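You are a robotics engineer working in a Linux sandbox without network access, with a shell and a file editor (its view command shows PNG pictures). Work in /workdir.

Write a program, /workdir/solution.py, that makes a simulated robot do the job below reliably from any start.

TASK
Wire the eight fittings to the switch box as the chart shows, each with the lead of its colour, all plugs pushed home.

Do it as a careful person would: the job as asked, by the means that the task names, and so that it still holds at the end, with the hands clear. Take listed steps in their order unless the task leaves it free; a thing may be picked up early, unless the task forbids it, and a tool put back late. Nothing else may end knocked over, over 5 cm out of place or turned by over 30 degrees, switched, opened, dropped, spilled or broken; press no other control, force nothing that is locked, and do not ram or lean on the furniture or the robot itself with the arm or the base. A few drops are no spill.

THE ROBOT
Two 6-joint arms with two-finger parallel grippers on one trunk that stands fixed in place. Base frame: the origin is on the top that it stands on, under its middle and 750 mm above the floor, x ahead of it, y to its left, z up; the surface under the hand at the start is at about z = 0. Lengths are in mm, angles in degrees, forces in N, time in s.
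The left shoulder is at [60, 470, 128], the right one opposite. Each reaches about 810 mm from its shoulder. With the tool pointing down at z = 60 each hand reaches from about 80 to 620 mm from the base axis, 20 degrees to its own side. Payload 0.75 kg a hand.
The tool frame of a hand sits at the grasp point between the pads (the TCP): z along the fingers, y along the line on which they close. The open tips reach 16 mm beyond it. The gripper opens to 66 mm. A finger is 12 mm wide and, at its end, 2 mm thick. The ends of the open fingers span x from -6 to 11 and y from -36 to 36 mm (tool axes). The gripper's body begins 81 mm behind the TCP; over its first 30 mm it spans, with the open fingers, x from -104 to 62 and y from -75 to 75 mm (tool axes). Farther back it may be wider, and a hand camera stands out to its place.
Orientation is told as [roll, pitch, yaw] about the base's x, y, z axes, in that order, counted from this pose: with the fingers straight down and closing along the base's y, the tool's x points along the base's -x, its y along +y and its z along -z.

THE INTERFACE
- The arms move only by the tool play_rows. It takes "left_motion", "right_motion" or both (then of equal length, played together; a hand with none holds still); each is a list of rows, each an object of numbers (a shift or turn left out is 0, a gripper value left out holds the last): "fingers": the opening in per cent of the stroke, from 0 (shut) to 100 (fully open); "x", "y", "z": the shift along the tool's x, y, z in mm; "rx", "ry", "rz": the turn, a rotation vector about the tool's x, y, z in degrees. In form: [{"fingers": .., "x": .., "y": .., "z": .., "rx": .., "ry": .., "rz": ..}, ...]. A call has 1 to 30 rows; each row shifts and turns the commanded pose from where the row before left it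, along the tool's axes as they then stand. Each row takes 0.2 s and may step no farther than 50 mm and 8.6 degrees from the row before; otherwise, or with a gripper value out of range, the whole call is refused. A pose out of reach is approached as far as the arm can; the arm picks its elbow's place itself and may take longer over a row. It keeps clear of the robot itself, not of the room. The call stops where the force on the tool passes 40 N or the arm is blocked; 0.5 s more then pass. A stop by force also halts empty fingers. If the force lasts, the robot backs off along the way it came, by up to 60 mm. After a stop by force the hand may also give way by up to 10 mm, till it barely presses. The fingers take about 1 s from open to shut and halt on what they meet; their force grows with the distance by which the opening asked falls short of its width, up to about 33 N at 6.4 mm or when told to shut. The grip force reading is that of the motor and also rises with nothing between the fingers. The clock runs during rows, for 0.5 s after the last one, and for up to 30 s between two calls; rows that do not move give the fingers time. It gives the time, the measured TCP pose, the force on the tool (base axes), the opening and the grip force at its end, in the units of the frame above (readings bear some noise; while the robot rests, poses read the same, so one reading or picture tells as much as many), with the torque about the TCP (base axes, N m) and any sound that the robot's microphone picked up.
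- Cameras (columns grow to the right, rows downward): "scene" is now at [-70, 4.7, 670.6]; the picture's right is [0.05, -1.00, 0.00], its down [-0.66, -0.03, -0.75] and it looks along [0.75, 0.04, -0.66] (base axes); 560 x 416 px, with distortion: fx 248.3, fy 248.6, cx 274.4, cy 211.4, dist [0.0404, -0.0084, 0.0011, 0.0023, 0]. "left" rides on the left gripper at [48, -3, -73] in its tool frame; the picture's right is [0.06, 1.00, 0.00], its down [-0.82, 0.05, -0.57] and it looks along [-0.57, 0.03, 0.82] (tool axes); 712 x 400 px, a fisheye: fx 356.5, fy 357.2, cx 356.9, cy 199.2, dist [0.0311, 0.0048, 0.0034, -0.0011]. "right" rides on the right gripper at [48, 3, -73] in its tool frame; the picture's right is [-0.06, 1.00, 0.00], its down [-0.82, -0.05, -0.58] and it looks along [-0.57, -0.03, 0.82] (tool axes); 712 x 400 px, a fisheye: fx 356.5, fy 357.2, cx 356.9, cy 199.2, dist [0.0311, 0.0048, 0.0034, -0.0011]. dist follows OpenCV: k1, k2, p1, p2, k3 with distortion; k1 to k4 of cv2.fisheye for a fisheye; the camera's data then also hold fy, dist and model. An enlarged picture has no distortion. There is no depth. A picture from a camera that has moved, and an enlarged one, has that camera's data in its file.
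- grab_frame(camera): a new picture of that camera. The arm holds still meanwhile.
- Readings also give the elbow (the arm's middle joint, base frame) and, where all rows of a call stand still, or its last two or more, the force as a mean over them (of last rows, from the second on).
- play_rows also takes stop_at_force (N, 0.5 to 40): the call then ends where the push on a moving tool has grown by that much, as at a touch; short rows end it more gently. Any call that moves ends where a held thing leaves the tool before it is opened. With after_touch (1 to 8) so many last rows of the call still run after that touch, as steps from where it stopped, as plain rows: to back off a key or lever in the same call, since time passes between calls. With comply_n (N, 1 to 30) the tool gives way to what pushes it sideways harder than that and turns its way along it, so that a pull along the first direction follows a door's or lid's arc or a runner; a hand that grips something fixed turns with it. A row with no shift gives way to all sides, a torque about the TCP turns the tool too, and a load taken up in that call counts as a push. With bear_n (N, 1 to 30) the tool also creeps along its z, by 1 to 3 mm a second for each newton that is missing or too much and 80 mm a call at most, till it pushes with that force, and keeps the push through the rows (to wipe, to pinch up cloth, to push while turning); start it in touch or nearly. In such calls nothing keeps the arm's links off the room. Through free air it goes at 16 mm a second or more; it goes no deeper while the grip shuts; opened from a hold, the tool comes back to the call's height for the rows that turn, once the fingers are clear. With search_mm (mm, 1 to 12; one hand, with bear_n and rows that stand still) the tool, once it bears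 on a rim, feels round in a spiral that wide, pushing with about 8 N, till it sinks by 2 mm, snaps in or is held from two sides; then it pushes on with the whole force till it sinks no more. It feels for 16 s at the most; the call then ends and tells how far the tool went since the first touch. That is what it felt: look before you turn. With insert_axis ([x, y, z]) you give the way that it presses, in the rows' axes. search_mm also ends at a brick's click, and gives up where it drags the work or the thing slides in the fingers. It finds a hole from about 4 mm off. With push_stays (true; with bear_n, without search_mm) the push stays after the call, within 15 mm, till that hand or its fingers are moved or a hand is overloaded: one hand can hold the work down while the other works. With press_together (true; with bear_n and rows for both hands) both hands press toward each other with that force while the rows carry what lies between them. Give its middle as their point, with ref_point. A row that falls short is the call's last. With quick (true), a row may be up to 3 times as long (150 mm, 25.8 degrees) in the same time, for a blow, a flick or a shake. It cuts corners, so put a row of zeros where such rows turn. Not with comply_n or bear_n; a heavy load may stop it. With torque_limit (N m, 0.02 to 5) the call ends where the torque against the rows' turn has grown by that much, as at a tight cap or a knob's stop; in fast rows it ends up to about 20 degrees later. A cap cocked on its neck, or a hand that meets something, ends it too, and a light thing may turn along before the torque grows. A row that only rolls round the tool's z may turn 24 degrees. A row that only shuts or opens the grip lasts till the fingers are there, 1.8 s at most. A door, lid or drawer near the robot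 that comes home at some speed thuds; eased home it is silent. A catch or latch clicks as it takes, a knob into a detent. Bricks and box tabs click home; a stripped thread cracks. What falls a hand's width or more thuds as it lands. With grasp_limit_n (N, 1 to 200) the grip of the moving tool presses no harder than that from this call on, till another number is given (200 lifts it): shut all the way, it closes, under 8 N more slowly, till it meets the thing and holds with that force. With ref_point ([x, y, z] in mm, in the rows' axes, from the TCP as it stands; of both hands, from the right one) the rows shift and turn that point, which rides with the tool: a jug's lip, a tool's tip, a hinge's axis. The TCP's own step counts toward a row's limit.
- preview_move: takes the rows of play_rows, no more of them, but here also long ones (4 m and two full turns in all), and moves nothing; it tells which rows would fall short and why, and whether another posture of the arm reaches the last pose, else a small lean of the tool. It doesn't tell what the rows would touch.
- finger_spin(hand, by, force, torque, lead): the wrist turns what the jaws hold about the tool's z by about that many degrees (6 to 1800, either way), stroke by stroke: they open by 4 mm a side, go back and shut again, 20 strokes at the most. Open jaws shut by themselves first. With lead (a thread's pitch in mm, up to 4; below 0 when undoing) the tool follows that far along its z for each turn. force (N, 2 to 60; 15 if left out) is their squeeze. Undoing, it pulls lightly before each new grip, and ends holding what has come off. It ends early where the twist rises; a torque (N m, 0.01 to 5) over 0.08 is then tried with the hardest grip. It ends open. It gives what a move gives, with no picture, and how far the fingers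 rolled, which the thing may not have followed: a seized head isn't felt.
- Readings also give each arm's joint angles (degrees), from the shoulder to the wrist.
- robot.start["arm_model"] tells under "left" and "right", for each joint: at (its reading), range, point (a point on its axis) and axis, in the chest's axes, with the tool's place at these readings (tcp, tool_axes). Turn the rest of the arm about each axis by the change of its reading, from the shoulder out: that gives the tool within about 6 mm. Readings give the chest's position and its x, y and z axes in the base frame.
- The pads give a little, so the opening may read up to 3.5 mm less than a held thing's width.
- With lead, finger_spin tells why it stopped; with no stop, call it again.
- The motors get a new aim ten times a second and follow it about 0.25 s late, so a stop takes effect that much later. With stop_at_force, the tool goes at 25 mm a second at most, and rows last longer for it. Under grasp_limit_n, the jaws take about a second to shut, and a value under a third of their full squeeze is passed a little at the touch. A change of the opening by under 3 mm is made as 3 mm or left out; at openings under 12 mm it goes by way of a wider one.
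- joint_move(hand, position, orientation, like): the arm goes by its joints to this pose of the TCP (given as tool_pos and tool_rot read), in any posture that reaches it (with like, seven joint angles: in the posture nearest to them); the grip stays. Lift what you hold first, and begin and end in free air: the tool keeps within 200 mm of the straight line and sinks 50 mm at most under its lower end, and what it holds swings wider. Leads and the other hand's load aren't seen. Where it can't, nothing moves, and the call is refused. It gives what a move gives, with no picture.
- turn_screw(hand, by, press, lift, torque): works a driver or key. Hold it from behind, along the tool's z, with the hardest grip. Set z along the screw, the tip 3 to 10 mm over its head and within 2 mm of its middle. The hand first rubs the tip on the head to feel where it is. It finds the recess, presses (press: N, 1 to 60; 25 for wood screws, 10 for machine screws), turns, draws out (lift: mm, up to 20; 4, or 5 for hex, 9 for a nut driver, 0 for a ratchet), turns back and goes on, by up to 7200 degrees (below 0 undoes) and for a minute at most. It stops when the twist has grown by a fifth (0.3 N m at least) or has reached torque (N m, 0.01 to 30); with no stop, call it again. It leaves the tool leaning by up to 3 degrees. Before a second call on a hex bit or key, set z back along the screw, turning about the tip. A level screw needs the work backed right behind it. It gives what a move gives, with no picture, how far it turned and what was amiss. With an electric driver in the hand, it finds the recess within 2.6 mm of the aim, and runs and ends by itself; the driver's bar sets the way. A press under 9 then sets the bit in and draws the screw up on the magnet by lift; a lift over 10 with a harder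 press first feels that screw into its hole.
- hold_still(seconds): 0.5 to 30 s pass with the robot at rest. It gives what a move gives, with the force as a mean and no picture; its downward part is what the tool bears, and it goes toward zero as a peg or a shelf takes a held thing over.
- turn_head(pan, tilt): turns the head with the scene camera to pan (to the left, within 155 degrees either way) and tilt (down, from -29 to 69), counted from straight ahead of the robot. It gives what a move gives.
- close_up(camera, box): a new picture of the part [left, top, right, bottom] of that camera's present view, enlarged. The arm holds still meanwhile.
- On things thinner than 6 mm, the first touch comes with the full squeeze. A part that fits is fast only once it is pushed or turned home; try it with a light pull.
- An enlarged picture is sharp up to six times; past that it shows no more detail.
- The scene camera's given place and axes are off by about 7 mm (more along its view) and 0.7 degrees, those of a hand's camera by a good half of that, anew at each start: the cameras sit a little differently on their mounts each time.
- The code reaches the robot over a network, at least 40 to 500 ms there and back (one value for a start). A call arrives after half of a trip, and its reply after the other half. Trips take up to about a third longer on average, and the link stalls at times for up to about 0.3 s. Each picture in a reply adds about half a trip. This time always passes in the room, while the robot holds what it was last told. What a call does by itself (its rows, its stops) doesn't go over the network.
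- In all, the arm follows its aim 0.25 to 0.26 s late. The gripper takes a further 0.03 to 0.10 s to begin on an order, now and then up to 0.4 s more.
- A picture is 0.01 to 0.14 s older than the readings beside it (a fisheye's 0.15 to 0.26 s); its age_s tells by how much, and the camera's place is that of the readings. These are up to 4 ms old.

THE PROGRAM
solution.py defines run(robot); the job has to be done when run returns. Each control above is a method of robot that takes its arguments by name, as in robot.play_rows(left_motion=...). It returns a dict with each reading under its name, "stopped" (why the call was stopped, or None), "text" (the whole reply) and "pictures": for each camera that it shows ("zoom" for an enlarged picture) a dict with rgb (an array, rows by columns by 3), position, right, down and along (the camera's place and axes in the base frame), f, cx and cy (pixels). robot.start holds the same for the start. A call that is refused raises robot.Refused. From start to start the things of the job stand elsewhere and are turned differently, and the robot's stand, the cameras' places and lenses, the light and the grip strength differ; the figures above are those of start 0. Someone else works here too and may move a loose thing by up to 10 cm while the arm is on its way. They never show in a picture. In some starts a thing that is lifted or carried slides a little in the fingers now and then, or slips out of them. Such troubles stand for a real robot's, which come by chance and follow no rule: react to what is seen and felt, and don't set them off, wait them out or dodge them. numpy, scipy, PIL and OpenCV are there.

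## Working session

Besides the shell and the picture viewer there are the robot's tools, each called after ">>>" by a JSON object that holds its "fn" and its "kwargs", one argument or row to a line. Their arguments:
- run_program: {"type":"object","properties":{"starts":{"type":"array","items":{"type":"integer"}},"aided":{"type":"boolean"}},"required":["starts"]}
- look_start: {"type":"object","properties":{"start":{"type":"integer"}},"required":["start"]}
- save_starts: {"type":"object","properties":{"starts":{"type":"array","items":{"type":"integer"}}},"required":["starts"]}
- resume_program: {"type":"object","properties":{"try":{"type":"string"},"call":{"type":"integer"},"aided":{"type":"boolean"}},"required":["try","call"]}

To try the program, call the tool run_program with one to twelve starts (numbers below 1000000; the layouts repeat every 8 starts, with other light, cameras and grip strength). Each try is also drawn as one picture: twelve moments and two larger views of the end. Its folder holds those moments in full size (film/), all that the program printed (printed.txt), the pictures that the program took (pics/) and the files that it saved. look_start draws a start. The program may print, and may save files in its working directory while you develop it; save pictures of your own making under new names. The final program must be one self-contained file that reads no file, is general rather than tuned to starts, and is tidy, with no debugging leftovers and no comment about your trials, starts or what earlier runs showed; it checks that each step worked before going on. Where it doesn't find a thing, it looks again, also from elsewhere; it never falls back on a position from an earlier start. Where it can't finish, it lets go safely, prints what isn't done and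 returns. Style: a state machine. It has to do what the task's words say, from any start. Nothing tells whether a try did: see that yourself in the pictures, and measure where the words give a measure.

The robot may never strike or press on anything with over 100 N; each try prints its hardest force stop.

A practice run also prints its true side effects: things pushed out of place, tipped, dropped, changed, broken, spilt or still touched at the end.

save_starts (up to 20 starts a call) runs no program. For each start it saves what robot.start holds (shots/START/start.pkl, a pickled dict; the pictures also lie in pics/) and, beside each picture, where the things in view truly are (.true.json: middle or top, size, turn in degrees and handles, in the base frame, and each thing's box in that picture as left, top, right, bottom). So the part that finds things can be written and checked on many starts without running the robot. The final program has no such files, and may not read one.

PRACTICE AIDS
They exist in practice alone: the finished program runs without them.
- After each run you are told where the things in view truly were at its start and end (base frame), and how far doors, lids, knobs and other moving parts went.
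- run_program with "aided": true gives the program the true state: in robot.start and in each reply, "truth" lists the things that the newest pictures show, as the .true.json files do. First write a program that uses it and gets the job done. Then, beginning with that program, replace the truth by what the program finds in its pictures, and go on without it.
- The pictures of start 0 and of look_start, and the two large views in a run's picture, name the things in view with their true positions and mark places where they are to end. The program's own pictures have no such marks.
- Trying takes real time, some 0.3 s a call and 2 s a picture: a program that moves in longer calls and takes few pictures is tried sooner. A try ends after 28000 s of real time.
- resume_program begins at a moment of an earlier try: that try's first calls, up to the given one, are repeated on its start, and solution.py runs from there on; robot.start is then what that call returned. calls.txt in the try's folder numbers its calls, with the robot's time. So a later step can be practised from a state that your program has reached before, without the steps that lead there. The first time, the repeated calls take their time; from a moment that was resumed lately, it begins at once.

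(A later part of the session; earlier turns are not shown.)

```bash
cd /workdir; cat src/h_plan.py src/e_plug.py
```

```text
# ---------------------------------------------------------------- planning

PINCH = np.array([3.0, 0.0, 7.5])  # the point of the tool that is put on the barrel's axis
OPENING, HOLDING = 28, 14
GAPS = np.array([-148.0, -78, -8, 62, 132])  # between the fittings of a row
BODY = np.array([(x, y, -81) for x in (-104, -50, 0, 62) for y in range(-75, 76, 30)])


def finger_edges(z):
    """From where to where a finger reaches along the tool's x, and how thick it is."""
    return -1 - 0.17 * (16 - z), 9.4 + 0.35 * (16 - z), 2 + 0.41 * (16 - z)


def hand_points(opening):
    z = np.array([16.0, 10, 3, -6, -18, -35, -60])
    low, high, thickness = finger_edges(z)
    return np.vstack([BODY, *(np.c_[x, side * (opening / 2 + out * thickness), z] for x in (low, high) for side in (-1, 1) for out in (0, 1))])


def hold(tilt, skew, back=0):
    """The hand's pose in the frame of the plug that it holds: by its middle, or higher where the boot is in the way."""
    R = from_angles([0, -tilt, 180 + skew])
    for height in np.arange(15, 26):
        grasp = pose(height * UP - R @ (PINCH + [0, 0, back]), R)
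        x, y, z = carried(inverse(grasp), [MIDDLE + [d, 0, 0] for d in range(8, 21, 3)]).T
        low, high, _ = finger_edges(z)
        if not np.any((np.abs(y) > 4.5) & (x > low - 4.5) & (x < high + 4.5) & (z < 20.5) & (abs(wrapped(2 * skew)) > 60)):
            break
    return grasp


def unsteadiness(grasp):
    """What it costs to push a plug home with this hold."""
    tilt, height = lean_of(-grasp), carried(grasp, PINCH)[2]
    if tilt > 52 or height > 20.5:
        return np.inf
    return (tilt / 20) ** 2 + 4 * grasp[0, 1] ** 2 + (grasp[1, 1] > 0) + max(0, height - 17) ** 2 / 2


UPRIGHT_HOLDS = [hold(tilt, skew) for tilt in range(0, 46, 5) for skew in (*range(-30, 31, 10), *range(150, 211, 10))]
ALL_HOLDS = [hold(tilt, skew, back) for back in (0, 3) for tilt in range(-90, 91, 10) for skew in range(0, 360, 15)]
ALL_HOLDS = [grasp for grasp in ALL_HOLDS if carried(grasp, PINCH)[2] < 23]


def cable_azimuth(socket, other):
    """The way that a cable is to leave a socket for the other one, so as to keep off the rest, and the leeway in that."""
    here, there = SOCKETS[socket], SOCKETS[other]
    side, away = np.sign(here[1]), np.sign(here[0] - there[0])
    taut = length(here - there) > 190
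    if socket in FITTINGS:
        return heading([0.45 * away * (not taut), side]), 25
    passage = GAPS[np.argmin(np.abs(GAPS - here[0] + 10 * away))]
    return heading([passage + (24 if taut else 8) * away - here[0], 74 * side]), 7


def berth(hole, rest, partner):
    """The way that a cable would leave a rail's hole, and a cost for its strain, given how its plugs lay at rest."""
    shift, apart, side = length((rest[:3, 3] - RAILS[hole])[:2]), partner[:3, 3] - RAILS[hole], hole[0]
    if shift < 70:
        return heading(rest[:3, 0]), (shift / 50) ** 2
    if abs(apart[1]) < 40:
        return 90 * side, 2 + ((length(apart) - 35) / 40) ** 2
    return heading([np.sign(apart[0]), 0.25 * side]), 2 + ((length(apart) - 205) / 40) ** 2


def urgency(lead):
    """Leads from the middle of a rail go first, as that leaves the others room to swing; then the nearer ones."""
    x = sum(RAILS[plug.place][0] for plug in lead)
    return -lead[0].place[0], abs(x) > 140, x


class Planner:
    """Chooses how an arm holds a plug and how it sets it down, among the other plugs."""

    def __init__(self, arm, others):
        self.arm = arm
        tops = [carried(other, BARREL_HEIGHT * UP) for other in others]
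        self.blocks = np.vstack([BLOCKS, *((x, y, 6, 6, z) for x, y, z in tops)])
        self.points = {opening: hand_points(opening) for opening in (OPENING, HOLDING)}

    def room(self, T, opening):
        """How near the hand comes to anything that stands on the table."""
        points = carried(T, self.points[opening])[:, None]
        beyond = np.dstack([np.abs(points[..., :2] - self.blocks[:, :2]) - self.blocks[:, 2:4], points[..., 2] - self.blocks[:, 4]])
        return np.min(length(np.maximum(beyond, 0)) + np.minimum(beyond.max(2), 0))

    def awkwardness(self, T, lift, opening):
        """What it costs to work with the hand at a pose and up to lift mm above it."""
        spare = self.arm.spare(raised(T, lift))
        twist = abs(wrapped(heading(T[:3, 1]) - 90 - heading(T[:3, 3] - self.arm.shoulder)))
        if spare < 4 or twist > 150 or not self.arm.steerable(T):
            return np.inf
        room, clearance = self.room(T, opening), self.arm.clearance(T)
        if room < -0.5 or clearance < 35:
            return np.inf
        near = max(0, 60 - clearance) ** 2 / 80 + max(0, 3.5 - room) ** 2 / 2
        return max(0, 25 - spare) ** 2 / 100 + max(0, twist - 110) ** 2 / 400 + near

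    def seating(self, grasp, socket, other, bound=np.inf):
        """The cost and the plug's pose for pushing it into a socket with this hold."""
        (azimuth, leeway), steady, best = cable_azimuth(socket, other), unsteadiness(grasp), (np.inf, None)
        for off in sorted(range(-4 * leeway, 4 * leeway + 1, leeway // 2), key=abs):
            if steady + (off / leeway) ** 2 < min(best[0], bound):
                end = upright(SOCKETS[socket], azimuth + off)
                cost = steady + (off / leeway) ** 2 + self.awkwardness(end @ grasp, 30, HOLDING)
                best = min(best, (cost, end), key=lambda plan: plan[0])
        return best

    def standing(self, grasp, berths, bound=np.inf):
        """The cost, the hole and the plug's pose, leaning if need be, for setting its pin in a rail with this hold."""
        best = (np.inf, None, None)
        options = [(strain + (off / 30) ** 2 + (lean / 12) ** 2, hole, azimuth + off, lean) for hole, azimuth, strain in berths
                   for off in range(-120, 121, 20) for lean in range(-40, 41, 10)]
        for cost, hole, azimuth, lean in sorted(options):
            if cost >= min(best[0], bound):
                break
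            end = upright(RAILS[hole] + 2 * UP, azimuth)
            entry = swung(end, TIP, lean * unit((end @ grasp)[:3, 1] * [1, 1, 0]))
            cost += sum(self.awkwardness(T, 25, HOLDING) for T in (raised(entry, 4) @ grasp, pivoted(entry @ grasp, grasp, end))) / 2
            best = min(best, (cost, hole, entry), key=lambda plan: plan[0])
        return best

    def taking(self, plug, holds, sequel):
        """The cost and the hold that suit a plug's pose best, together with the sequel(hold, bound)."""
        best = (np.inf, None)
        for grasp in holds:
            cost = self.awkwardness(plug @ grasp, 45, OPENING)
            if cost < best[0]:
                best = min(best, (cost + sequel(grasp, best[0] - cost), grasp), key=lambda plan: plan[0])
        return best


def pivoted(hand, grasp, plug):
    """The hand, shifted but not turned, once the plug that it pinches has swung to this pose."""
    pivot = carried(grasp, PINCH) * UP
    return pose(carried(plug, pivot) - hand[:3, :3] @ carried(inverse(grasp), pivot), hand[:3, :3])

# ---------------------------------------------------------------- colours

def white_in(view):
    """The colour that the labels' white has in a view of the board."""
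    points = np.concatenate([grid(place, (10, 30), 1) for place, _ in WHOLE_MARKS if abs(place[1]) > 50])
    return np.percentile(view.sample(view.rgb, points)[view.inside(view.project(points))], 85, axis=0)


def unlike(shares, colour):
    """How far colours, given as shares of white, are from that of a lead."""
    seen, known = np.log(np.asarray(shares) + 0.05), np.log(np.array(COLOURS[colour]) + 0.05)
    brighter = (seen - known).mean(-1)
    return np.hypot(length(seen - known - brighter[..., None]), 0.7 * brighter)


def racked_leads(view):
    """The two holes of the rails that each lead stands in, by its colour, and the worst misfit of a colour."""
    seen = []
    for place in RAILS.values():
        faces = grid(place + BARREL_HEIGHT * UP, (7, 7), 1), grid(place + MIDDLE - [BARREL_RADIUS, 0, 0], (9, 5), 1, UP)
        seen.append(sum(np.median(view.sample(view.rgb, face), (0, 1)) for face in faces))
    shares = seen / np.mean(seen, 0) * np.mean(list(COLOURS.values()), 0)
    misfits = np.repeat([unlike(shares, colour) for colour in COLOURS], 2, 0)
    ends, holes = linear_sum_assignment(misfits ** 2)
    pairs = [[list(RAILS)[k] for k in pair] for pair in holes.reshape(-1, 2)]
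    return dict(zip(COLOURS, pairs)), misfits[ends, holes].max()


def likeness(shares, colour):
    """How well (0 to 1) colours, given as shares of white, pass for that of a lead in light or shade."""
    known = np.array(COLOURS[colour], np.float32)
    parts = np.stack([known, known ** 2 / known.max()])
    weights = np.clip(shares @ unit(parts).T / length(parts), 0.3, 1.25)
    misfits = length(shares[..., None, :] - weights[..., None] * parts) / (weights * length(parts))
    return np.exp(-(misfits.min(-1) / 0.16) ** 2).astype(np.float32)


# ---------------------------------------------------------------- a plug's pose

CONES = [  # barrel, pin and boot: the two ends (x, y, z, radius), the points to a side, and how sharp these are
    (np.array([[0, 0, 1, BARREL_RADIUS], [0, 0, 21.5, BARREL_RADIUS]]), 14, 0.12),
    (np.array([[0, 0, -6.5, 2.8], [0, 0, -1, 2.8]]), 4, 0.3),
    (np.array([[8, 0, BOOT_HEIGHT, 4.1], [19, 0, BOOT_HEIGHT, 3.0]]), 8, 0.12),
]
RIMS = [(BARREL_HEIGHT, TOP_RADIUS, 48, 1.0), (0, BARREL_RADIUS, 28, 0.4)]  # height, radius, points, sharpness
CORE = np.vstack([[(x, y, z) for x, y in ((3, 3), (3, -3), (-3, 3), (-3, -3)) for z in range(2, 23, 4)],
                  [(x, 0, BOOT_HEIGHT) for x in range(9, 25, 2)]])


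def in_plug(points):
    x, y, z = np.moveaxis(points, -1, 0)
    barrel = (np.hypot(x, y) < np.minimum(BARREL_RADIUS, TOP_RADIUS + (BARREL_HEIGHT - z) / 2) - 0.15) & (np.abs(z - 12) < 11.9)
    return barrel | ((np.hypot(y, z - BOOT_HEIGHT) < 4.7 - 0.1 * x) & (np.abs(x - 10) < 10))


def outline(view, plug):
    """The points of a plug's outline that a view can show, in its own frame, their normals in the picture and sharpness."""
    eye, lines = carried(inverse(plug), view.T[:3, 3]), []
    for ends, count, sharp in CONES:
        axis = np.linspace(*ends, count)
        for side in (-1, 1):
            out = side * unit(np.cross(ends[1, :3] - ends[0, :3], eye - axis[:, :3]))
            points = axis[:, :3] + axis[:, 3:] * out
            lines.append((points, np.gradient(points, axis=0), out, np.full(count, sharp)))
    for height, radius, count, sharp in RIMS:
        angles = np.linspace(0, 2 * np.pi, count, endpoint=False)
        out = np.c_[np.cos(angles), np.sin(angles), np.zeros(count)]
        lines.append((height * UP + radius * out, np.cross(UP, out), out, np.full(count, sharp)))
    points, along, out, sharp = (np.concatenate(part) for part in zip(*lines))
    sight = points + np.array([0.7, 1.5, 3, 5, 8, 12, 17, 24])[:, None, None] * unit(eye - points)
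    edge_on = (np.abs(unit(eye - points)[:, 2]) < 0.08) & (np.sum(out * (eye - points), 1) < -1)
    shown = ~in_plug(sight).any(0) & ~edge_on
    pixels, ahead, beyond = view.project(carried(plug, [points[shown], (points + along / 4)[shown], (points + out)[shown]]))
    normals = unit(ahead - pixels)[:, ::-1] * [1, -1]
    return points[shown], normals * np.sign(np.sum(normals * (beyond - pixels), 1))[:, None], sharp[shown]


class Edges:
    """How strongly a picture's colour steps across given lines; smooth shading does not count."""

    def __init__(self, view, blur):
        logs = np.log(view.rgb + 25)
        self.slopes = [[cv2.Sobel(cv2.GaussianBlur(logs, (0, 0), sigma), -1, *order) * blur / 8 for order in ((1, 0), (0, 1))]
                       for sigma in (blur, 3.5 * blur)]

    def across(self, pixels, normals):
        """The strength (0 to 1) of edges at a 2-D array of pixels."""
        at, u, v = pixels.astype(np.float32), normals[..., :1], normals[..., 1:]
        (x, y), (wide_x, wide_y) = ([cv2.remap(slope, at, None, cv2.INTER_LINEAR) for slope in pair] for pair in self.slopes)
        return np.tanh(np.maximum(length(x * u + y * v) - length(y * u - x * v) - length(wide_x * u + wide_y * v), 0) / 0.02)


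def scale_at(view, plug):
    """Pixels to the mm in an enlarged picture."""
    return view.f[0] / length(carried(plug, MIDDLE) - view.T[:3, 3])


def leniently(points, edges, colours):
    """A score from the mean edge strength at chosen points of an outline, and the mean likeness at chosen ones of the core."""
    return edges(slice(None)) * (0.5 + 0.5 * colours(slice(None)))


def strictly(points, edges, colours):
    """The like, but low unless boot, top and barrel all show."""
    boot, top = points[:, 0] > 7.5, points[:, 2] > 23
    parts = [edges(part) if part.sum() > 2 else 0.3 for part in (boot, top, ~boot & ~top)]
    return np.cbrt(parts[0] * parts[1] * parts[2] * colours(CORE[:, 0] > 7.5) * colours(CORE[:, 0] < 7.5))


def matches(view, colour, guesses, reach, step, judge):
    """The guesses, each moved across the view by up to reach mm to where it fits best, and their scores."""
    pitch, span = step * scale_at(view, guesses[0]), int(reach / step)
    edges, like = Edges(view, 0.8 * pitch), likeness(cv2.GaussianBlur(view.rgb, (0, 0), pitch) / view.white, colour)
    pixels = np.stack(np.meshgrid(*(np.arange(0, size - 1, pitch) for size in view.grey.shape[::-1])), -1)
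    maps = [edges.across(pixels, direction(22.5 * k)[:2]) for k in range(8)]
    maps.append(cv2.remap(like, pixels.astype(np.float32), None, cv2.INTER_LINEAR))
    maps = np.pad(np.array(maps, np.float32), ((0, 0), (span + 100,) * 2, (span + 100,) * 2), constant_values=0.2)

    def mean_over(points, layers):
        cells = np.clip(np.round(view.project(points) / pitch).astype(int), -99, np.array(pixels.shape[1::-1]) + 98) + 100
        total = np.zeros((2 * span + 1, 2 * span + 1), np.float32)
        for (j, i), k in zip(cells, layers):
            total += maps[k, i:i + 2 * span + 1, j:j + 2 * span + 1]
        return total / len(cells)

    poses, best, eye = [], [], view.T[:3, 3]
    for guess in guesses:
        points, normals, _ = outline(view, guess)
        layers = np.round(heading(normals.T) / 22.5).astype(int) % 8
        scores = judge(points, lambda part: mean_over(carried(guess, points[part]), layers[part]),
                       lambda part: mean_over(carried(guess, CORE[part]), itertools.repeat(8)))
        shift = (np.array(np.unravel_index(scores.argmax(), scores.shape))[::-1] - span) * pitch
        middle = carried(guess, MIDDLE)
        swing = turn(np.degrees(np.cross(unit(middle - eye), view.rays(view.project(middle) + shift)[0])))
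        poses.append(pose(eye, swing) @ pose(-eye) @ guess)
        best.append(scores.max())
    return np.array(poses), np.array(best)


def likely_poses(view, colour, guesses, reach, step=0.4):
    poses, scores = matches(view, colour, guesses, reach, step, leniently)
    return list(poses[np.argsort(-scores)])


def fitted(views, edges, plug, expected, leeway, bands=(1.2, 1.0, 0.8, 0.6, 0.45, 0.3, 0.25, 0.25)):
    """A plug's pose drawn onto the edges in the views, and how much of its outline shows there (0 to 1)."""
    for band in bands:
        rows, errors, shown = [np.diag(1 / leeway)], [gap(plug, expected) / leeway], []
        for view, edge in zip(views, edges):
            points, normals, sharp = outline(view, plug)
            pixels, scale = view.project(carried(plug, points)), scale_at(view, plug)
            inside = view.inside(pixels, 8)
            offsets = np.linspace(-band, band, 29)
            strength = edge.across(pixels + offsets[:, None, None] * scale * normals, normals)
            weights = strength ** 4 * (np.abs(np.arange(29)[:, None] - strength.argmax(0)) < 6) + 1e-12
            error = offsets @ weights / weights.sum(0)
            trust = sharp * inside * np.minimum(strength.max(0) * 2, 1) / np.hypot(0.4 * band, error)
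            moved = view.project([carried(nudged(plug, step), points) for step in np.eye(6) / 10])
            rows.append((np.sum((moved - pixels) * normals, 2) * 10 / scale * trust).T)
            errors.append(error * trust)
            shown += list(strength[7:22].max(0)[inside])
        plug = nudged(plug, np.linalg.lstsq(np.vstack(rows), np.concatenate(errors), rcond=None)[0])
    return plug, float(np.sum(shown) / max(len(shown), 50 * len(views)))


def varied(plug, turns, shifts=(np.zeros(3),)):
    """The pose turned about the middle of the plug's top and shifted, in all the given ways."""
    return [pose(shift) @ swung(plug, BARREL_HEIGHT * UP, vector) for vector in turns for shift in shifts]


def best_fit(views, starts, expected, leeway):
    """The plug's pose that suits the enlarged pictures best, from any of the starts, and its score (0 to 1).

    The leeway tells by how much it is likely to be shifted and turned from the expected pose.
    """
    edges = [Edges(view, max(1.2, 0.1 * scale_at(view, starts[0]))) for view in views]
    fits = []
    for size in (2, 1, 0):
        fits += [fitted(views, edges, start, expected, np.array(leeway)) for start in starts]
        best = max(fits, key=lambda fit: fit[1])
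        sight = (best[0][:3, 3] - views[0].T[:3, 3]) / 50
        starts = varied(best[0], np.vstack([np.eye(3), -np.eye(3)]) * 5 * size) + varied(best[0], [0 * UP], [size * sight, -size * sight])
        if best[1] > 0.86:
            break
    return best


def held_plug(zoom, colour, expected, hand, swing=24):
    """The pose of a plug in the fingers, where it may have slid and swung, and its score."""
    guesses = varied(expected, np.outer(np.arange(-swing, swing + 1, 4), hand[:3, 1]), np.outer([-6, -3, 0, 3, 6], zoom.T[:3, 2]))
    return best_fit([zoom], [expected] + likely_poses(zoom, colour, guesses, 10)[:6], expected, [2, 2, 2, 5, 5, 10])


def standing_plug(zooms, colour, place):
    """The pose of a plug that stands in a hole, however it is turned and though it may lean, and its score."""
    leans = [np.zeros(3)] + [lean * direction(azimuth) for lean in (14, 28) for azimuth in range(0, 360, 45)]
    guesses = [pose(place + length(lean) / 5 * UP, turn(lean) @ turn(azimuth * UP)) for lean in leans for azimuth in range(0, 360, 15)]
    starts = [start for zoom in zooms for start in likely_poses(zoom, colour, guesses, 8, 0.6)[:4]]
    return best_fit(zooms, starts, pose(place + UP), [0.7, 0.7, 2, 1e3, 1e3, 1e3])


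def any_way_round(middle):
    """Poses of a plug with its middle at a place, in all the ways that it can come to rest."""
    turns = [turn(lean * direction(azimuth)) @ turn(roll * UP) for lean in range(0, 121, 20) for roll in range(0, 360, 24)
             for azimuth in np.linspace(0, 360, max(1, round(18 * np.sin(np.radians(lean)))), endpoint=False)]
    return [pose(middle - R @ MIDDLE, R) for R in turns if R[2, 0] > -0.7]


def without(view, plugs):
    """The view with these plugs blotted out."""
    view = copy.copy(view)
    view.rgb = view.rgb.copy()
    for plug in plugs:
        ends = view.project(carried(plug, [4 * UP, 21 * UP]))
        if view.inside(ends, -100).all():
            cv2.line(view.rgb, *ends.astype(int).tolist(), (0, 0, 0), int(14 * scale_at(view, plug)))
    return view


def rating(view, edge, colour, plug):
    """How surely (0 to 1) a view shows a plug of this colour at the pose."""
    points, normals, _ = outline(view, plug)
    offsets = np.linspace(-0.4, 0.4, 5)[:, None, None] * scale_at(view, plug)
    strength = edge.across(view.project(carried(plug, points)) + offsets * normals, normals).max(0)
    like = likeness(view.sample(view.rgb, carried(plug, CORE)[None])[0] / view.white, colour)
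    return strictly(points, lambda part: strength[part].mean(), lambda part: like[part].mean())


def settled(views, colour, starts):
    """Rough poses of a plug drawn onto the edges in the views, each with its rating, the best first."""
    coarse, fine = ([Edges(view, max(1.2, blur * scale_at(view, starts[0]))) for view in views] for blur in (0.7, 0.1))
    fits, leeway = [], np.array([12, 12, 12, 30, 30, 30])
    for start in starts:
        plug = fitted(views, coarse, start, start, leeway, (3, 2.5, 2, 1.5))[0]
        plug = fitted(views, fine, plug, start, leeway, (1.5, 1.2, 1, 0.7, 0.5, 0.3))[0]
        fits.append((plug, np.mean([rating(view, edge, colour, plug) for view, edge in zip(views, fine)])))
    return sorted(fits, key=lambda fit: -fit[1])


def spread_out(poses, most):
    """The first of these poses of a plug, with no more than the given number at any one place."""
    kept = []
    for plug in poses:
        if len(kept) < 60 and sum(length(carried(plug, MIDDLE) - carried(other, MIDDLE)) < 18 for other in kept) < most:
            kept.append(plug)
    return kept


def sightings(zoom, colour):
    """The places in a wide view where a loose plug may be, the likeliest first."""
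    spots = zoom.at_height(np.array(list(itertools.product((1, 3, 5), repeat=2))) / 6 * zoom.grey.shape[::-1], PANEL_Z)
    poses, scores = map(np.concatenate, zip(*(matches(zoom, colour, any_way_round(spot), 34, 1.0, strictly) for spot in spots)))
    fits = settled([zoom], colour, spread_out(poses[np.argsort(-scores)], 4))
    likely = spread_out([plug for plug, score in fits if score > max(0.42, fits[0][1] - 0.12)], 1)
    return [zoom.at_height(zoom.project(carried(plug, MIDDLE)), PANEL_Z)[0] for plug in likely]


def loose_plug(zooms, colour, middle):
    """The pose of a plug that two or more views show somewhere near a place, and its rating."""
    eyes = np.array([zoom.T[:3, 3] for zoom in zooms])[:, None]
    for reach in (32, 6):
        poses, scores = map(np.array, zip(*(matches(zoom, colour, any_way_round(middle), reach, 0.9, strictly) for zoom in zooms)))
        rays = unit(poses[..., :3, :] @ [*MIDDLE, 1] - eyes)
        across = np.eye(3) - rays[..., None] * rays[..., None, :]
        middles = np.linalg.solve(across.sum(0) + 1e-4 * np.eye(3), (across @ eyes[..., None]).sum(0))[..., 0]
        apart = length((across @ (middles - eyes)[..., None])[..., 0]).mean(0)
        order = np.argsort(np.minimum(apart / 30, 0.3) - scores.mean(0))[:16]
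        middle = np.clip(middles[order[0]], middle - 45, middle + 45)
    starts = [pose(middles[k] - poses[0, k, :3, :3] @ MIDDLE, poses[0, k, :3, :3]) for k in order]
    best = settled(zooms, colour, starts)[0][0]
    turns = [np.zeros(3), *(angle * axis for axis in best[:3, :3].T for angle in (-20, 20, 180))]
    return settled(zooms, colour, [swung(best, MIDDLE, vector) for vector in turns])[0]
```

```bash
cd /workdir; cat src/b_view.py src/c_marks.py src/g_chart.py src/z_run.py; cat dev/log.py dev/x6.py
```

```text
# ---------------------------------------------------------------- pictures

class View:
    """A picture with its lens and its camera's pose T in some frame."""

    def __init__(self, picture):
        self.rgb = np.asarray(picture["rgb"], np.float32)
        self.grey = self.rgb.mean(2)
        self.model = picture.get("model")
        self.f = np.array([picture["f"], picture.get("fy", picture["f"])], float)
        self.c = np.array([picture["cx"], picture["cy"]], float)
        self.dist = np.array(picture.get("dist", []), float)
        axes = np.array([picture["right"], picture["down"], picture["along"]], float).T
        self.read = pose(picture["position"], Rot.from_matrix(axes).as_matrix())
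        self.T = self.read

    def within(self, frame):
        """The same view with its pose told in a frame that has the given pose."""
        view = copy.copy(self)
        view.T = inverse(frame) @ self.T
        return view

    def project(self, points, T=None):
        T = self.T if T is None else T
        X = (np.asarray(points, float) - T[:3, 3]) @ T[:3, :3]
        if self.model == "fisheye":
            r = np.hypot(X[..., 0], X[..., 1]) + 1e-9
            t = np.minimum(np.arctan2(r, X[..., 2]), 1.5)
            xy = X[..., :2] * (t * np.polyval([*self.dist[::-1], 1], t * t) / r)[..., None]
        else:
            xy = X[..., :2] / np.maximum(X[..., 2:], 1e-3)
            if self.model == "radial":
                k1, k2, p1, p2, k3 = self.dist
                x, y = np.moveaxis(np.clip(xy, -1.8, 1.8), -1, 0)
                r2 = x * x + y * y
                g = np.polyval([k3, k2, k1, 1], r2)
                xy = np.stack([x * g + 2 * p1 * x * y + p2 * (r2 + 2 * x * x),
                               y * g + 2 * p2 * x * y + p1 * (r2 + 2 * y * y)], -1)
        return xy * self.f + self.c

    def rays(self, pixels):
        K = np.array([[self.f[0], 0, self.c[0]], [0, self.f[1], self.c[1]], [0, 0, 1]])
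        undo = cv2.fisheye.undistortPoints if self.model == "fisheye" else cv2.undistortPoints
        flat = undo(np.asarray(pixels, float).reshape(-1, 1, 2), K, self.dist if self.model else None)
        return unit(np.c_[flat[:, 0], np.ones(len(flat))] @ self.T[:3, :3].T)

    def at_height(self, pixels, z):
        rays = self.rays(pixels)
        return self.T[:3, 3] + rays * ((z - self.T[2, 3]) / rays[:, 2])[:, None]

    def inside(self, pixels, margin=0):
        size = np.array(self.grey.shape[::-1])
        return np.all((pixels >= margin) & (pixels <= size - 1 - margin), -1)

    def sample(self, image, points):
        """The image's values where a 2-D array of points is seen."""
        pixels = self.project(points).astype(np.float32)
        return cv2.remap(image, pixels[..., 0], pixels[..., 1], cv2.INTER_LINEAR, borderMode=cv2.BORDER_REPLICATE)


def grid(centre, shape, scale, down=(1, 0, 0), right=(0, 1, 0)):
    """Points of a flat patch of the given shape, at scale pixels to the mm."""
    rows, columns = ((np.arange(n) - (n - 1) / 2) / scale for n in shape)
    return np.asarray(centre, float) + rows[:, None, None] * np.asarray(down) + columns[None, :, None] * np.asarray(right)


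def peaks(scores, count, apart):
    """The best places of a score map, from its middle and to a fraction of a pixel, each with its score."""
    scores, found = scores.copy(), []
    for _ in range(count):
        i, j = np.unravel_index(np.argmax(scores), scores.shape)
        if 0 < i < scores.shape[0] - 1 and 0 < j < scores.shape[1] - 1:
            lines = scores[i - 1:i + 2, j], scores[i, j - 1:j + 2]
            fine = [(c - a) / (2 * max(2 * b - a - c, 1e-6)) for a, b, c in lines]
            found.append((np.array([i, j]) + fine - (np.array(scores.shape) - 1) / 2, float(scores[i, j])))
        scores[max(i - apart, 0):i + apart + 1, max(j - apart, 0):j + apart + 1] = -1
    return found


# Bold sans lettering as strokes: advance, then lines of x,y in hundredths of the font's size
# (capitals are 69 high). A line that begins with ~ is drawn as a smooth curve.
GLYPHS = {
    " ": (28, ""),
    "A": (72, "8,-4 35,70|37,70 64,-4|20,23 52,23"),
    "B": (72, "14,-9 14,78|~14,63 44,63 57,60 57,41 44,36 14,36|~14,36 46,36 61,31 61,9 46,5 14,5"),
    "C": (72, "~62,50 56,64 22,66 11,48 11,21 22,3 55,4 63,20"),
    "D": (72, "14,-9 14,78|~14,63 36,63 61,58 61,11 38,6 14,6"),
    "E": (67, "14,-9 14,78|14,63 56,63|14,35 53,35|14,6 58,6"),
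    "F": (61, "14,-9 14,78|14,63 55,63|14,33 52,33"),
    "G": (78, "~63,51 57,64 22,66 11,48 11,21 22,3 52,3 64,13|64,13 64,31 44,31"),
    "H": (72, "14,-9 14,78|58,-9 58,78|14,35 58,35"),
    "I": (28, "14,-9 14,78"),
    "L": (61, "14,-9 14,78|14,6 53,6"),
    "M": (83, "13,-9 13,78|70,-9 70,78|19,70 42,2 65,70"),
    "N": (72, "13,-9 13,78|59,-9 59,78|15,70 57,-1"),
    "O": (78, "~39,64 22,64 11,48 11,21 22,5 39,5|~39,64 56,64 66,48 66,21 56,5 39,5"),
    "P": (67, "14,-9 14,78|~14,63 42,63 56,59 56,35 42,30 14,30"),
    "R": (72, "14,-9 14,78|~14,63 45,63 59,59 59,37 45,32 14,32|42,31 64,-4"),
    "S": (67, "~54,53 50,64 18,65 10,49 20,39 47,32 58,22 51,4 15,4 10,16"),
    "T": (61, "30,-9 30,63|6,63 55,63"),
    "U": (72, "~13,78 13,24 16,4 55,4 59,24 59,78"),
    "W": (94, "7,73 26,-2|27,-2 47,70 67,-2|68,-2 87,73"),
    "X": (67, "10,73 60,-4|57,73 6,-4"),
    "Y": (67, "7,73 33,30 60,73|33,30 33,-9"),
    "1": (56, "30,78 30,5|11,5 48,5|28,64 12,53"),
    "2": (56, "~10,53 14,65 40,65 45,47 34,35 16,21 10,5|10,5 47,5"),
    "3": (56, "~10,54 15,65 40,65 45,48 36,36 25,35|~25,35 38,35 47,26 43,4 15,4 9,16"),
    "4": (56, "39,-9 39,78|36,68 6,20|6,19 49,19"),
    "5": (56, "44,64 15,64 13,35|~13,35 26,42 44,40 47,16 38,4 15,4 10,14"),
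    "6": (56, "~44,57 38,66 17,64 10,44 10,20 17,4 39,4 46,18 42,38 22,41 12,28"),
    "7": (56, "9,63 45,63|~45,61 32,42 23,18 23,-9"),
    "8": (56, "~28,36 13,41 11,58 20,65 36,65 45,58 43,41 28,36|~28,36 11,31 8,12 18,4 38,4 48,12 45,31 28,36"),
}


def lettering(text, width, height, scale):
    """Coverage (0 to 1) of a text that fills width x height mm (one may be None), at scale pixels to the mm."""
    canvas = np.zeros((69 * 2, 200 * len(text)), np.uint8)
    left = 0
    for letter in text:
        advance, strokes = GLYPHS[letter]
        for stroke in filter(None, strokes.split("|")):
            line = np.array([p.split(",") for p in stroke.lstrip("~").split()], float)
            for _ in range(3 * stroke.startswith("~")):
                cut = np.stack([0.75 * line[:-1] + 0.25 * line[1:], 0.25 * line[:-1] + 0.75 * line[1:]], 1)
                line = np.vstack([line[0], cut.reshape(-1, 2), line[-1]])
            points = np.round((line * [1, -1] + [left, 69]) * 2).astype(np.int32)
            cv2.polylines(canvas, [points], False, 255, 25)
        left += advance
    inked = np.flatnonzero(canvas.any(0))
    canvas = canvas[:, inked[0]:inked[-1] + 1].astype(np.float32) / 255
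    aspect = canvas.shape[1] / canvas.shape[0]
    width, height = width or height * aspect, height or width / aspect
    return cv2.resize(canvas, (round(width * scale), round(height * scale)), interpolation=cv2.INTER_AREA)


# ---------------------------------------------------------------- marks on the board

MARK_SCALE = 4


def label_picture(text, width, text_width):
    """A white label with its text, on a rim of the grey block."""
    ink = lettering(text, text_width, None, MARK_SCALE)
    rim = round(1.5 * MARK_SCALE)
    plate = np.ones((round(13.2 * MARK_SCALE), round(width * MARK_SCALE)), np.float32)
    i, j = (np.array(plate.shape) - ink.shape) // 2
    plate[i:i + ink.shape[0], j:j + ink.shape[1]] -= 0.85 * ink
    return np.pad(plate, rim, constant_values=0.3)


def board_marks():
    """The printed marks, each as (place, picture): whole ones, and ones cut into short pieces."""
    whole = [(np.array([-123.1, -0.3, PANEL_Z]), np.pad(lettering("SWITCH BOX", 61.8, None, MARK_SCALE), 8))]
    for name, place in SOCKETS.items():
        if name in FITTINGS:
            side, k, _, width, text_width = FITTINGS[name]
            whole.append((np.array([-90.2 + 70 * k, 94 * side, PANEL_Z]), label_picture(name, width, text_width)))
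        else:
            digit = np.pad(lettering(name, None, 12.3, MARK_SCALE), 12)
            whole.append((np.array([place[0] + 17.8, place[1] - 0.3, PANEL_Z]), digit))
    pieces = []
    for place, picture in whole:
        count = max(1, round(picture.shape[1] / MARK_SCALE / 20))
        cuts = np.linspace(0, picture.shape[1], count + 1).round().astype(int)
        for a, b in zip(cuts, cuts[1:]):
            pieces.append((place + [0, (a + b - picture.shape[1]) / 2 / MARK_SCALE, 0], picture[:, a:b]))
    return whole, pieces


WHOLE_MARKS, SHORT_MARKS = board_marks()


def find_mark(view, place, picture, radius, count=1, scale=MARK_SCALE, blur=0.0):
    """Where, within the radius, a mark seems to lie if the view's pose is right, with the scores."""
    pixels = view.project([place, place + [1, 0, 0], place + [0, 1, 0]])
    if not view.inside(pixels[0], 6):
        return []
    footprint = length(np.linalg.pinv((pixels[1:] - pixels[0]).T))
    if footprint.max() > 2.2:
        return []
    sigma = np.hypot(0.8 * footprint, blur) * scale
    picture = cv2.resize(picture, None, fx=scale / MARK_SCALE, fy=scale / MARK_SCALE, interpolation=cv2.INTER_AREA)
    picture = cv2.GaussianBlur(picture, (0, 0), sigmaX=sigma[1], sigmaY=sigma[0])
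    patch = view.sample(view.grey, grid(place, np.array(picture.shape) + 2 * int(radius * scale), scale))
    if blur:
        patch = cv2.GaussianBlur(patch, (0, 0), blur * scale)
    scores = cv2.matchTemplate(patch, picture, cv2.TM_CCOEFF_NORMED)
    return [(place + [*(offset / scale), 0], score) for offset, score in peaks(scores, count, int(6 * scale))]


def agreeing_marks(view, radius, marks=WHOLE_MARKS):
    """Marks, looked for far and wide, that fit one shift and turn of what bears them: (places, pixels)."""
    found = [(place, seen, score) for place, picture in marks
             for seen, score in find_mark(view, place, picture, radius, 3, 1, 1.0) if score > 0.55]
    if not found:
        return np.zeros((0, 3)), np.zeros((0, 2))
    places, seen, scores = map(np.array, zip(*found))
    a, b = places[:, :2] @ [1, 1j], seen[:, :2] @ [1, 1j]
    best = np.zeros(len(a), bool)
    for i, j in itertools.combinations(range(len(a)), 2):
        if abs(a[i] - a[j]) > 45:
            factor = (b[i] - b[j]) / (a[i] - a[j])
            agree = np.abs(b[i] + factor * (a - a[i]) - b) < 6
            if abs(factor - 1) < 0.3 and (scores - 0.4) @ agree > (scores - 0.4) @ best:
                best = agree
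    return places[best], view.project(seen[best])


def near_marks(view, radius):
    """Pieces of marks found close to where they are expected: (places, pixels)."""
    found = [(place, seen) for place, picture in SHORT_MARKS
             for seen, score in find_mark(view, place, picture, radius) if score > 0.78]
    places, seen = np.array(found).reshape(-1, 2, 3).transpose(1, 0, 2)
    return places, view.project(seen)


def fingertip_shift(view, grey, mount):
    """How far the open fingertips lie from where the camera's given mount puts them, with a score."""
    tips, pixels, scores = [], [], []
    half, reach = np.array([25, 30]), 60
    for side in (-1, 1):
        outline = FINGER_OUTLINE * [1, side, 1]
        tip = outline[1:3].mean(0)
        line = np.concatenate([np.linspace(a, b, 8) for a, b in zip(outline, outline[1:])])
        middle = view.project(tip, mount).round().astype(int)
        shape = np.full(4 * (2 * half[::-1] + 1), 255, np.uint8)
        cv2.fillPoly(shape, [np.round((view.project(line, mount) - middle + half + 0.5) * 4 - 0.5).astype(np.int32)], 0)
        shape = cv2.resize(shape, 2 * half + 1, interpolation=cv2.INTER_AREA).astype(np.float32)
        patch = cv2.getRectSubPix(grey, 2 * (half + reach) + 1, middle.astype(float))
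        dark = np.percentile(patch, 6)
        patch = np.clip(patch, dark + 10, dark + 50)
        match = cv2.matchTemplate(patch, cv2.GaussianBlur(shape, (0, 0), 1), cv2.TM_CCOEFF_NORMED)
        offset, score = (peaks(match, 1, 3) or [(np.zeros(2), 0.0)])[0]
        tips.append(tip)
        pixels.append(view.project(tip, mount) + offset[::-1])
        scores.append(score)
    fit = least_squares(lambda shift: (view.project(np.array(tips) + shift, mount) - pixels).ravel(), np.zeros(3))
    return fit.x, min(scores) if np.abs(fit.fun).max() < 3 else 0.0


def board_in(view, middle):
    """The board's pose in the base frame, from a view that has it somewhere near the middle, or None."""
    best = (6, None)
    for yaw in (0, 12, -12, 24, -24):
        guess = upright(middle * [1, 1, 0], yaw)
        places, pixels = agreeing_marks(view.within(guess), 170)
        if len(places) > best[0]:
            seen = view.at_height(pixels, PANEL_Z)
            factor, shift = np.polyfit(places[:, :2] @ [1, 1j], seen[:, :2] @ [1, 1j], 1)
            best = len(places), upright([shift.real, shift.imag, 0], np.degrees(np.angle(factor)))
    return best[1]


def refitted(view, T, places, pixels, leeway):
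    """The pose, near T, of something whose marks a view shows at these pixels."""
    def misfit(step):
        return np.r_[(view.project(carried(nudged(T, step), places)) - pixels).ravel(), step / np.array(leeway)]

    return nudged(T, least_squares(misfit, np.zeros(6), loss="soft_l1").x)


# ---------------------------------------------------------------- the chart

def printed(text, x, left, width, height):
    """A mark of dark lettering: natural in shape, and as large as fits the width and height."""
    ink = lettering(text, None, height, MARK_SCALE)
    if ink.shape[1] > width * MARK_SCALE or text.isdigit():
        ink = lettering(text, width, height if text.isdigit() else None, MARK_SCALE)
    return np.array([x, left + ink.shape[1] / MARK_SCALE / 2, 0]), 1 - np.pad(ink, 3 * MARK_SCALE)


class Chart:
    """The chart on its stand. Its frame has x down the sheet and y along the lines, from the sheet's middle."""

    HEADINGS = [printed(*word) for word in (
        ("HIRE", -127, -191, 78, 23), ("BOAT", -127, -102, 90, 23), ("WIRING", -127, -2, 119, 23),
        ("SWITCH BOX", -102, -191.5, 89, 14), ("LEAD", -102, -81.5, 50, 14), ("FITTING", -102, 78, 69, 14))]
    COLUMNS = [list("12345678"), list(COLOURS), list(FITTINGS)]
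    WORDS = [[printed(word, *layout) for word in words] for words, layout in
             zip(COLUMNS, ((-73.5, -158, 12.8, 23.2), (-74.7, -12, 70.5, 16), (-75.5, 78.3, 116, 18.6)))]
    LINE, HALF_SIZE, MIDDLE_Z, LEAN = np.array([28.9, 0, 0]), np.array([149, 210, 0]), 138, 60

    def __init__(self):
        self.pose = None
        self.scores = np.zeros((3, 8, 8))  # column, line, word

    def find(self, view, near):
        """Looks for the headings in a view that has the chart somewhere near a place."""
        most = 2
        for yaw, shift in itertools.product((0, 12, -12, 24, -24), (0, 45, -45, -90)):
            guess = pose([near[0] + shift, near[1], self.MIDDLE_Z], turn(yaw * UP) @ turn([0, self.LEAN, 0]))
            places, pixels = agreeing_marks(view.within(guess), 150, self.HEADINGS)
            if len(places) > most:
                most, self.pose = len(places), refitted(view, guess, places, pixels, [60, 150, 2, 0.5, 1, 10])

    def read(self, view):
        for radius in (12, 6):
            facing = view.within(self.pose)
            found = [(place, *hit) for place, picture in self.HEADINGS for hit in find_mark(facing, place, picture, radius, 1, 1.5)]
            scores = np.zeros_like(self.scores)
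            for column, line, word in np.ndindex(scores.shape):
                place, picture = self.WORDS[column][word]
                for seen, scores[column, line, word] in find_mark(facing, place + line * self.LINE, picture, radius, 1, 1.5):
                    found.append((place + line * self.LINE, seen, scores[column, line, word]))
            sure = np.array([(place, seen) for place, seen, score in found if score > 0.82]).reshape(-1, 2, 3)
            if len(sure) < 4:
                self.pose = None
                return
            self.pose = refitted(view, self.pose, sure[:, 0], facing.project(sure[:, 1]), [10, 10, 2, 0.5, 1, 2])
        self.scores = np.maximum(self.scores, scores)

    def words(self):
        return np.array([linear_sum_assignment(-scores)[1] for scores in self.scores])

    def unread(self):
        """The columns with an entry that is not read beyond doubt."""
        scores = np.take_along_axis(self.scores, self.words()[..., None], 2)[..., 0]
        return np.flatnonzero(np.any(scores < np.maximum(0.8, self.scores.max(2) - 0.04), 1)).tolist()

    def lines(self):
        """Each line as (socket of the box, colour, fitting)."""
        return [tuple(words[k] for words, k in zip(self.COLUMNS, line)) for line in self.words().T]

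    def middle(self, column):
        return carried(self.pose, self.WORDS[column][0][0] * [0, 1, 0])

    def distance(self, points):
        local = carried(inverse(self.pose), points)
        return length(local - np.clip(local, -self.HALF_SIZE, self.HALF_SIZE))


def run(robot):
    Job(robot).work()


import pickle, time, functools
np.set_printoptions(precision=1,suppress=True,linewidth=200)
LOG=[]; OUT=open('log.txt','w'); NOW={'state':'','job':None}
def top_colour(view, plug): return np.median(view.sample(view.rgb, carried(plug, grid(BARREL_HEIGHT * UP, (7, 7), 1))), (0, 1))
def say(*a): print(*a,file=OUT); OUT.flush()
def _wrap(owner,name,after):
    f=owner[name] if isinstance(owner,dict) else getattr(owner,name)
    @functools.wraps(f)
    def g(*a,**k):
        r=f(*a,**k)
        try: after(r,*a,**k)
        except Exception as e: say('LOGERR',name,repr(e))
        return r
    owner.__setitem__(name,g) if isinstance(owner,dict) else setattr(owner,name,g)
def sm(v): return v if v is None or isinstance(v,dict) else {**v.__dict__,'rgb':cv2.imencode('.jpg',v.rgb.astype(np.uint8),[cv2.IMWRITE_JPEG_QUALITY,96])[1],'grey':0}
def _pic(v,a):
    for e in LOG[-14:]: e[3],e[4]=sm(e[3]),sm(e[4])
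    LOG.append([NOW['state'],a.hand,a.mount,v,None,None]); NOW['h']=a.hand
def _fix(n,a,v,wide=0): LOG[-1][1]=a.hand; say('    [%d] marks'%(len(LOG)-1),n,'corr',gap(NOW['h'],a.hand))
def _zoom(z,a,*r):
    if LOG[-1][4] is not None: LOG.append(list(LOG[-1]))
    LOG[-1][4]=z
def _fit(kind):
    def f(r,z,c,P,*a):
        T=r[0]; zs=z if isinstance(z,list) else [z]
        for e in LOG[-len(zs):]: e[5]=T
        sh=top_colour(zs[-1],T)/zs[-1].white; u={k:float(unlike(sh,k)) for k in COLOURS}
        say('    [%d] plug %.2f'%(len(LOG)-1,r[1]),T[:3,3],np.degrees(T[:2,2]),kind,'lean %.0f boot %.0f'%(lean_of(T),heading(T[:3,0])),*(('off',(inverse(P)@T)[:3,3],turn_of((inverse(P)@T)[:3,:3]),'hold',carried(inverse(T)@a[0],PINCH),'%.0f'%lean_of(-inverse(T)@a[0])) if kind=='held' else ('col %.2f %s'%(u[c],'' if min(u,key=u.get)==c else min(u,key=u.get)),)))
    return f
def _send(r,a,rows,**k):
    x=[l[:110] for l in r['text'].split('\n') if l and not l.startswith(('left','right','chest','head','time','stops so'))]
    if x or r['stopped']: say('    !!',r['time'],r['stopped'],x)
def _st(tag): return lambda r,a,*x,**k: say('   ',tag,'t',a.reply['time'],a.hand[:3,3],to_angles(a.hand[:3,:3]),'F',a.reply[a.side+'_wrist_force'],'w',a.width,'' if r is None else '%.1f'%r,*(('cmd %.0f'%x[2],'tip',carried(a.hand,x[0])) if tag=='press' else ()))
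def _way(r,j,arm):
    if r[1] is None: say('    way',arm.side,'none')
    else: say('    way',arm.side,'%.1f'%r[0],to_angles(r[1][:3,:3]),'h %.0f'%carried(r[1],PINCH)[2])
_wrap(Arm,'picture',_pic); _wrap(Arm,'fix',_fix); _wrap(Arm,'zoom',_zoom); _wrap(Arm,'send',_send)
for _n in ('grip','press','trim'): _wrap(Arm,_n,_st(_n))
def _sink(r,a,p,h): say('    sink %.1f'%h,carried(a.hand,p),'F',a.reply[a.side+'_wrist_force'])
def _land(r,a,p,pl): say('    land',r)
def _carry(r,j): say('    end',j.hole,'boot %.0f lean %.0f'%(heading(j.end[:3,0]),lean_of(j.end)),'want %.0f'%cable_azimuth(j.plug.goal,j.plug.partner.goal)[0],'spare %.0f'%j.arm.spare(j.end@inverse(j.held)))
_wrap(Arm,'sink',_sink); _wrap(Arm,'land',_land); _wrap(Job,'best_way',_way); _wrap(Job,'carry',_carry)
def _ord(r,j): B=inverse(j.arm.base); C=B@j.arm.chart.pose; say('    board',B[:3,3],'%.1f'%heading(B[:3,0]),'chart',C[:3,3],'%.1f'%(heading(C[:3,1])-90))
_wrap(Job,'order_leads',_ord)
for _n in ('held','standing','loose'): _wrap(globals(),_n+'_plug',_fit(_n))
_wrap(globals(),'sightings',lambda r,z,c:say('    [%d] sightings'%(len(LOG)-1),r[:3]))
_wrap(globals(),'racked_leads',lambda r,v:say('    racked %.2f'%r[1]))
_wrap(globals(),'fingertip_shift',lambda r,*v:say('    tips %.2f'%r[1],r[0]))
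def _state(name):
    f=getattr(Job,name)
    @functools.wraps(f)
    def g(self):
        NOW['state']=name; p=self.plug
        if name not in('choose',): say(name,'t',max(a.reply['time'] for a in self.arms.values()),*((p.colour,p.place,'->',p.goal,self.arm.side) if p and name in('locate','search') else ()))
        NOW['prev']=name
        try: return f(self)
        except Trouble as e: say('  TROUBLE',e); raise
    setattr(Job,name,g)
def dump():
    with open('log.pkl','wb') as f:
        for t,h,m,v,z,T in LOG: pickle.dump((t,h,m,sm(v),sm(z),T),f)
def overview(self):
    a=self.arm; s=1 if self.plug.pose[1,3]>0 else -1; a.move(a.highest(a.hand,40),a.seeing(np.array([0,150*s,30]),-90*SIDES[a.side],270,0,(-0.42,0,0.9)),pace=45,fingers=66); NOW['state']='overview'; self.look()
def guarded(f):
    import traceback
    try: f()
    except Exception as e: say(traceback.format_exc()); print('CRASH',repr(e)[:200],traceback.extract_tb(e.__traceback__)[-1].lineno)
    finally: dump()
STATES='find_board find_leads calibrate read_chart order_leads choose plan locate search grasp lift tow carry sweep enter seat stand release check inspect recover finish'.split()

_rel=Job.release
def release(self):
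    r=_rel(self)
    if self.plug.partner.home and self.plug.home: overview(self)
    return r
Job.release=release
_rec=Job.recover
def recover(self):
    r=_rec(self)
    if self.plug and self.held is None: overview(self)
    return r
Job.recover=recover
for _n in STATES: _state(_n)
def run(robot): guarded(Job(robot).work)
```

```bash
cd /workdir; grep -n "BROWN" runs/027_start207/log.txt | head -40; wc -l runs/027_start207/log.txt; cat dev/show3.py
```

```text
334:locate t 515.9 BROWN (-1, 3) -> BILGE PUMP right
374:locate t 574.4 BROWN (-1, 2) -> 3 right
674:locate t 1024.8 BROWN BILGE PUMP -> BILGE PUMP right
706:locate t 1078.7 BROWN (-1, 3) -> BILGE PUMP right
716:search t 1105.2 BROWN None -> BILGE PUMP right
733:locate t 1150.8 BROWN 3 -> 3 right
775:locate t 1245.1 BROWN None -> BILGE PUMP right
779:search t 1253.7 BROWN None -> BILGE PUMP right
813:locate t 1331.7 BROWN (-1, 2) -> BILGE PUMP right
825:search t 1370.6 BROWN None -> BILGE PUMP right
874:locate t 1538.4 BROWN None -> BILGE PUMP right
893:locate t 1586.0 BROWN None -> BILGE PUMP right
913:locate t 1629.7 BROWN None -> BILGE PUMP right
921:locate t 1636.8 BROWN None -> BILGE PUMP right
940:locate t 1674.5 BROWN None -> BILGE PUMP right
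960:locate t 1709.6 BROWN None -> BILGE PUMP right
980:locate t 1750.5 BROWN None -> BILGE PUMP right
1001:locate t 1812.1 BROWN None -> BILGE PUMP right
1007:search t 1831.0 BROWN None -> BILGE PUMP right
1052:locate t 2133.2 BROWN 3 -> 3 right
1219 runs/027_start207/log.txt
# python3 dev/show3.py kind scale ncols run:ids[,ids] ...
exec(open('/workdir/dev/lib.py').read())
kind=sys.argv[1]; sc=float(sys.argv[2]); nc=int(sys.argv[3]); ims=[];labs=[]
for a in sys.argv[4:]:
    r,ids=a.split(':')
    for t in ids.split(','):
        tag,hand,mount,v,z,T=pickle.load(open(glob.glob('/workdir/runs/%s'%r)[0]+'/it/%s.pkl'%t,'rb'))
        w=asview(z if kind in 'zZ' else v)
        if w is None: continue
        im=bgr(w)
        if T is not None and kind in 'zv':
            dots(im,w.project(carried(T,[[6*np.cos(a),6*np.sin(a),24] for a in np.arange(0,6.28,.26)])),r=2 if kind=='z' else 1); dots(im,w.project(carried(T,[[d,0,12] for d in range(8,30,2)])),(0,255,0),2 if kind=='z' else 1); dots(im,w.project(carried(T,[[0,0,-d] for d in range(0,10,2)])),(255,255,0),2 if kind=='z' else 1)
        ims.append(cv2.resize(im,None,fx=sc,fy=sc,interpolation=cv2.INTER_AREA)); labs.append('%s %s %s'%(r[-1],t,tag))
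mont(ims,nc,labels=labs)
```

```bash
cd /workdir; python3 dev/show3.py z 0.6 3 027_start202:32,34,40,104,106,118; grep -n -E "\[(32|34|40|104|106|118)\] plug" runs/027_start202/log.txt
```

```text
130:    [32] plug 0.65 [ 80.2 232.1  46.1] [-47.1  -3.2] loose lean 125 boot 82 col 0.18 
143:    [34] plug 0.64 [ 74.4 223.6  55.2] [-44.6  -6. ] held lean 128 boot 87 off [-1.9 -1.  -0.2] [-5.2 -2.7 -1.7] hold [-2.1 -2.7 21.3] 87
158:    [40] plug 0.38 [-11.1 231.8  20.8] [-14.5   0.1] held lean 15 boot 126 off [-6.6 -2.8 -3.2] [-11.4   9.2  -3.2] hold [-3.1 -3.3 25.4] 60
410:    [104] plug 0.91 [-30.1  25.8  39.3] [ 1.3 -3.2] standing lean 4 boot 107 col 0.22 
418:    [106] plug 0.92 [-30.   26.2  38.9] [ 0.6 -0.4] standing lean 1 boot 106 col 0.16 
459:    [118] plug 0.62 [-29.1  26.6  34.5] [ 0.3 -5.3] standing lean 5 boot 77 col 0.17 
```

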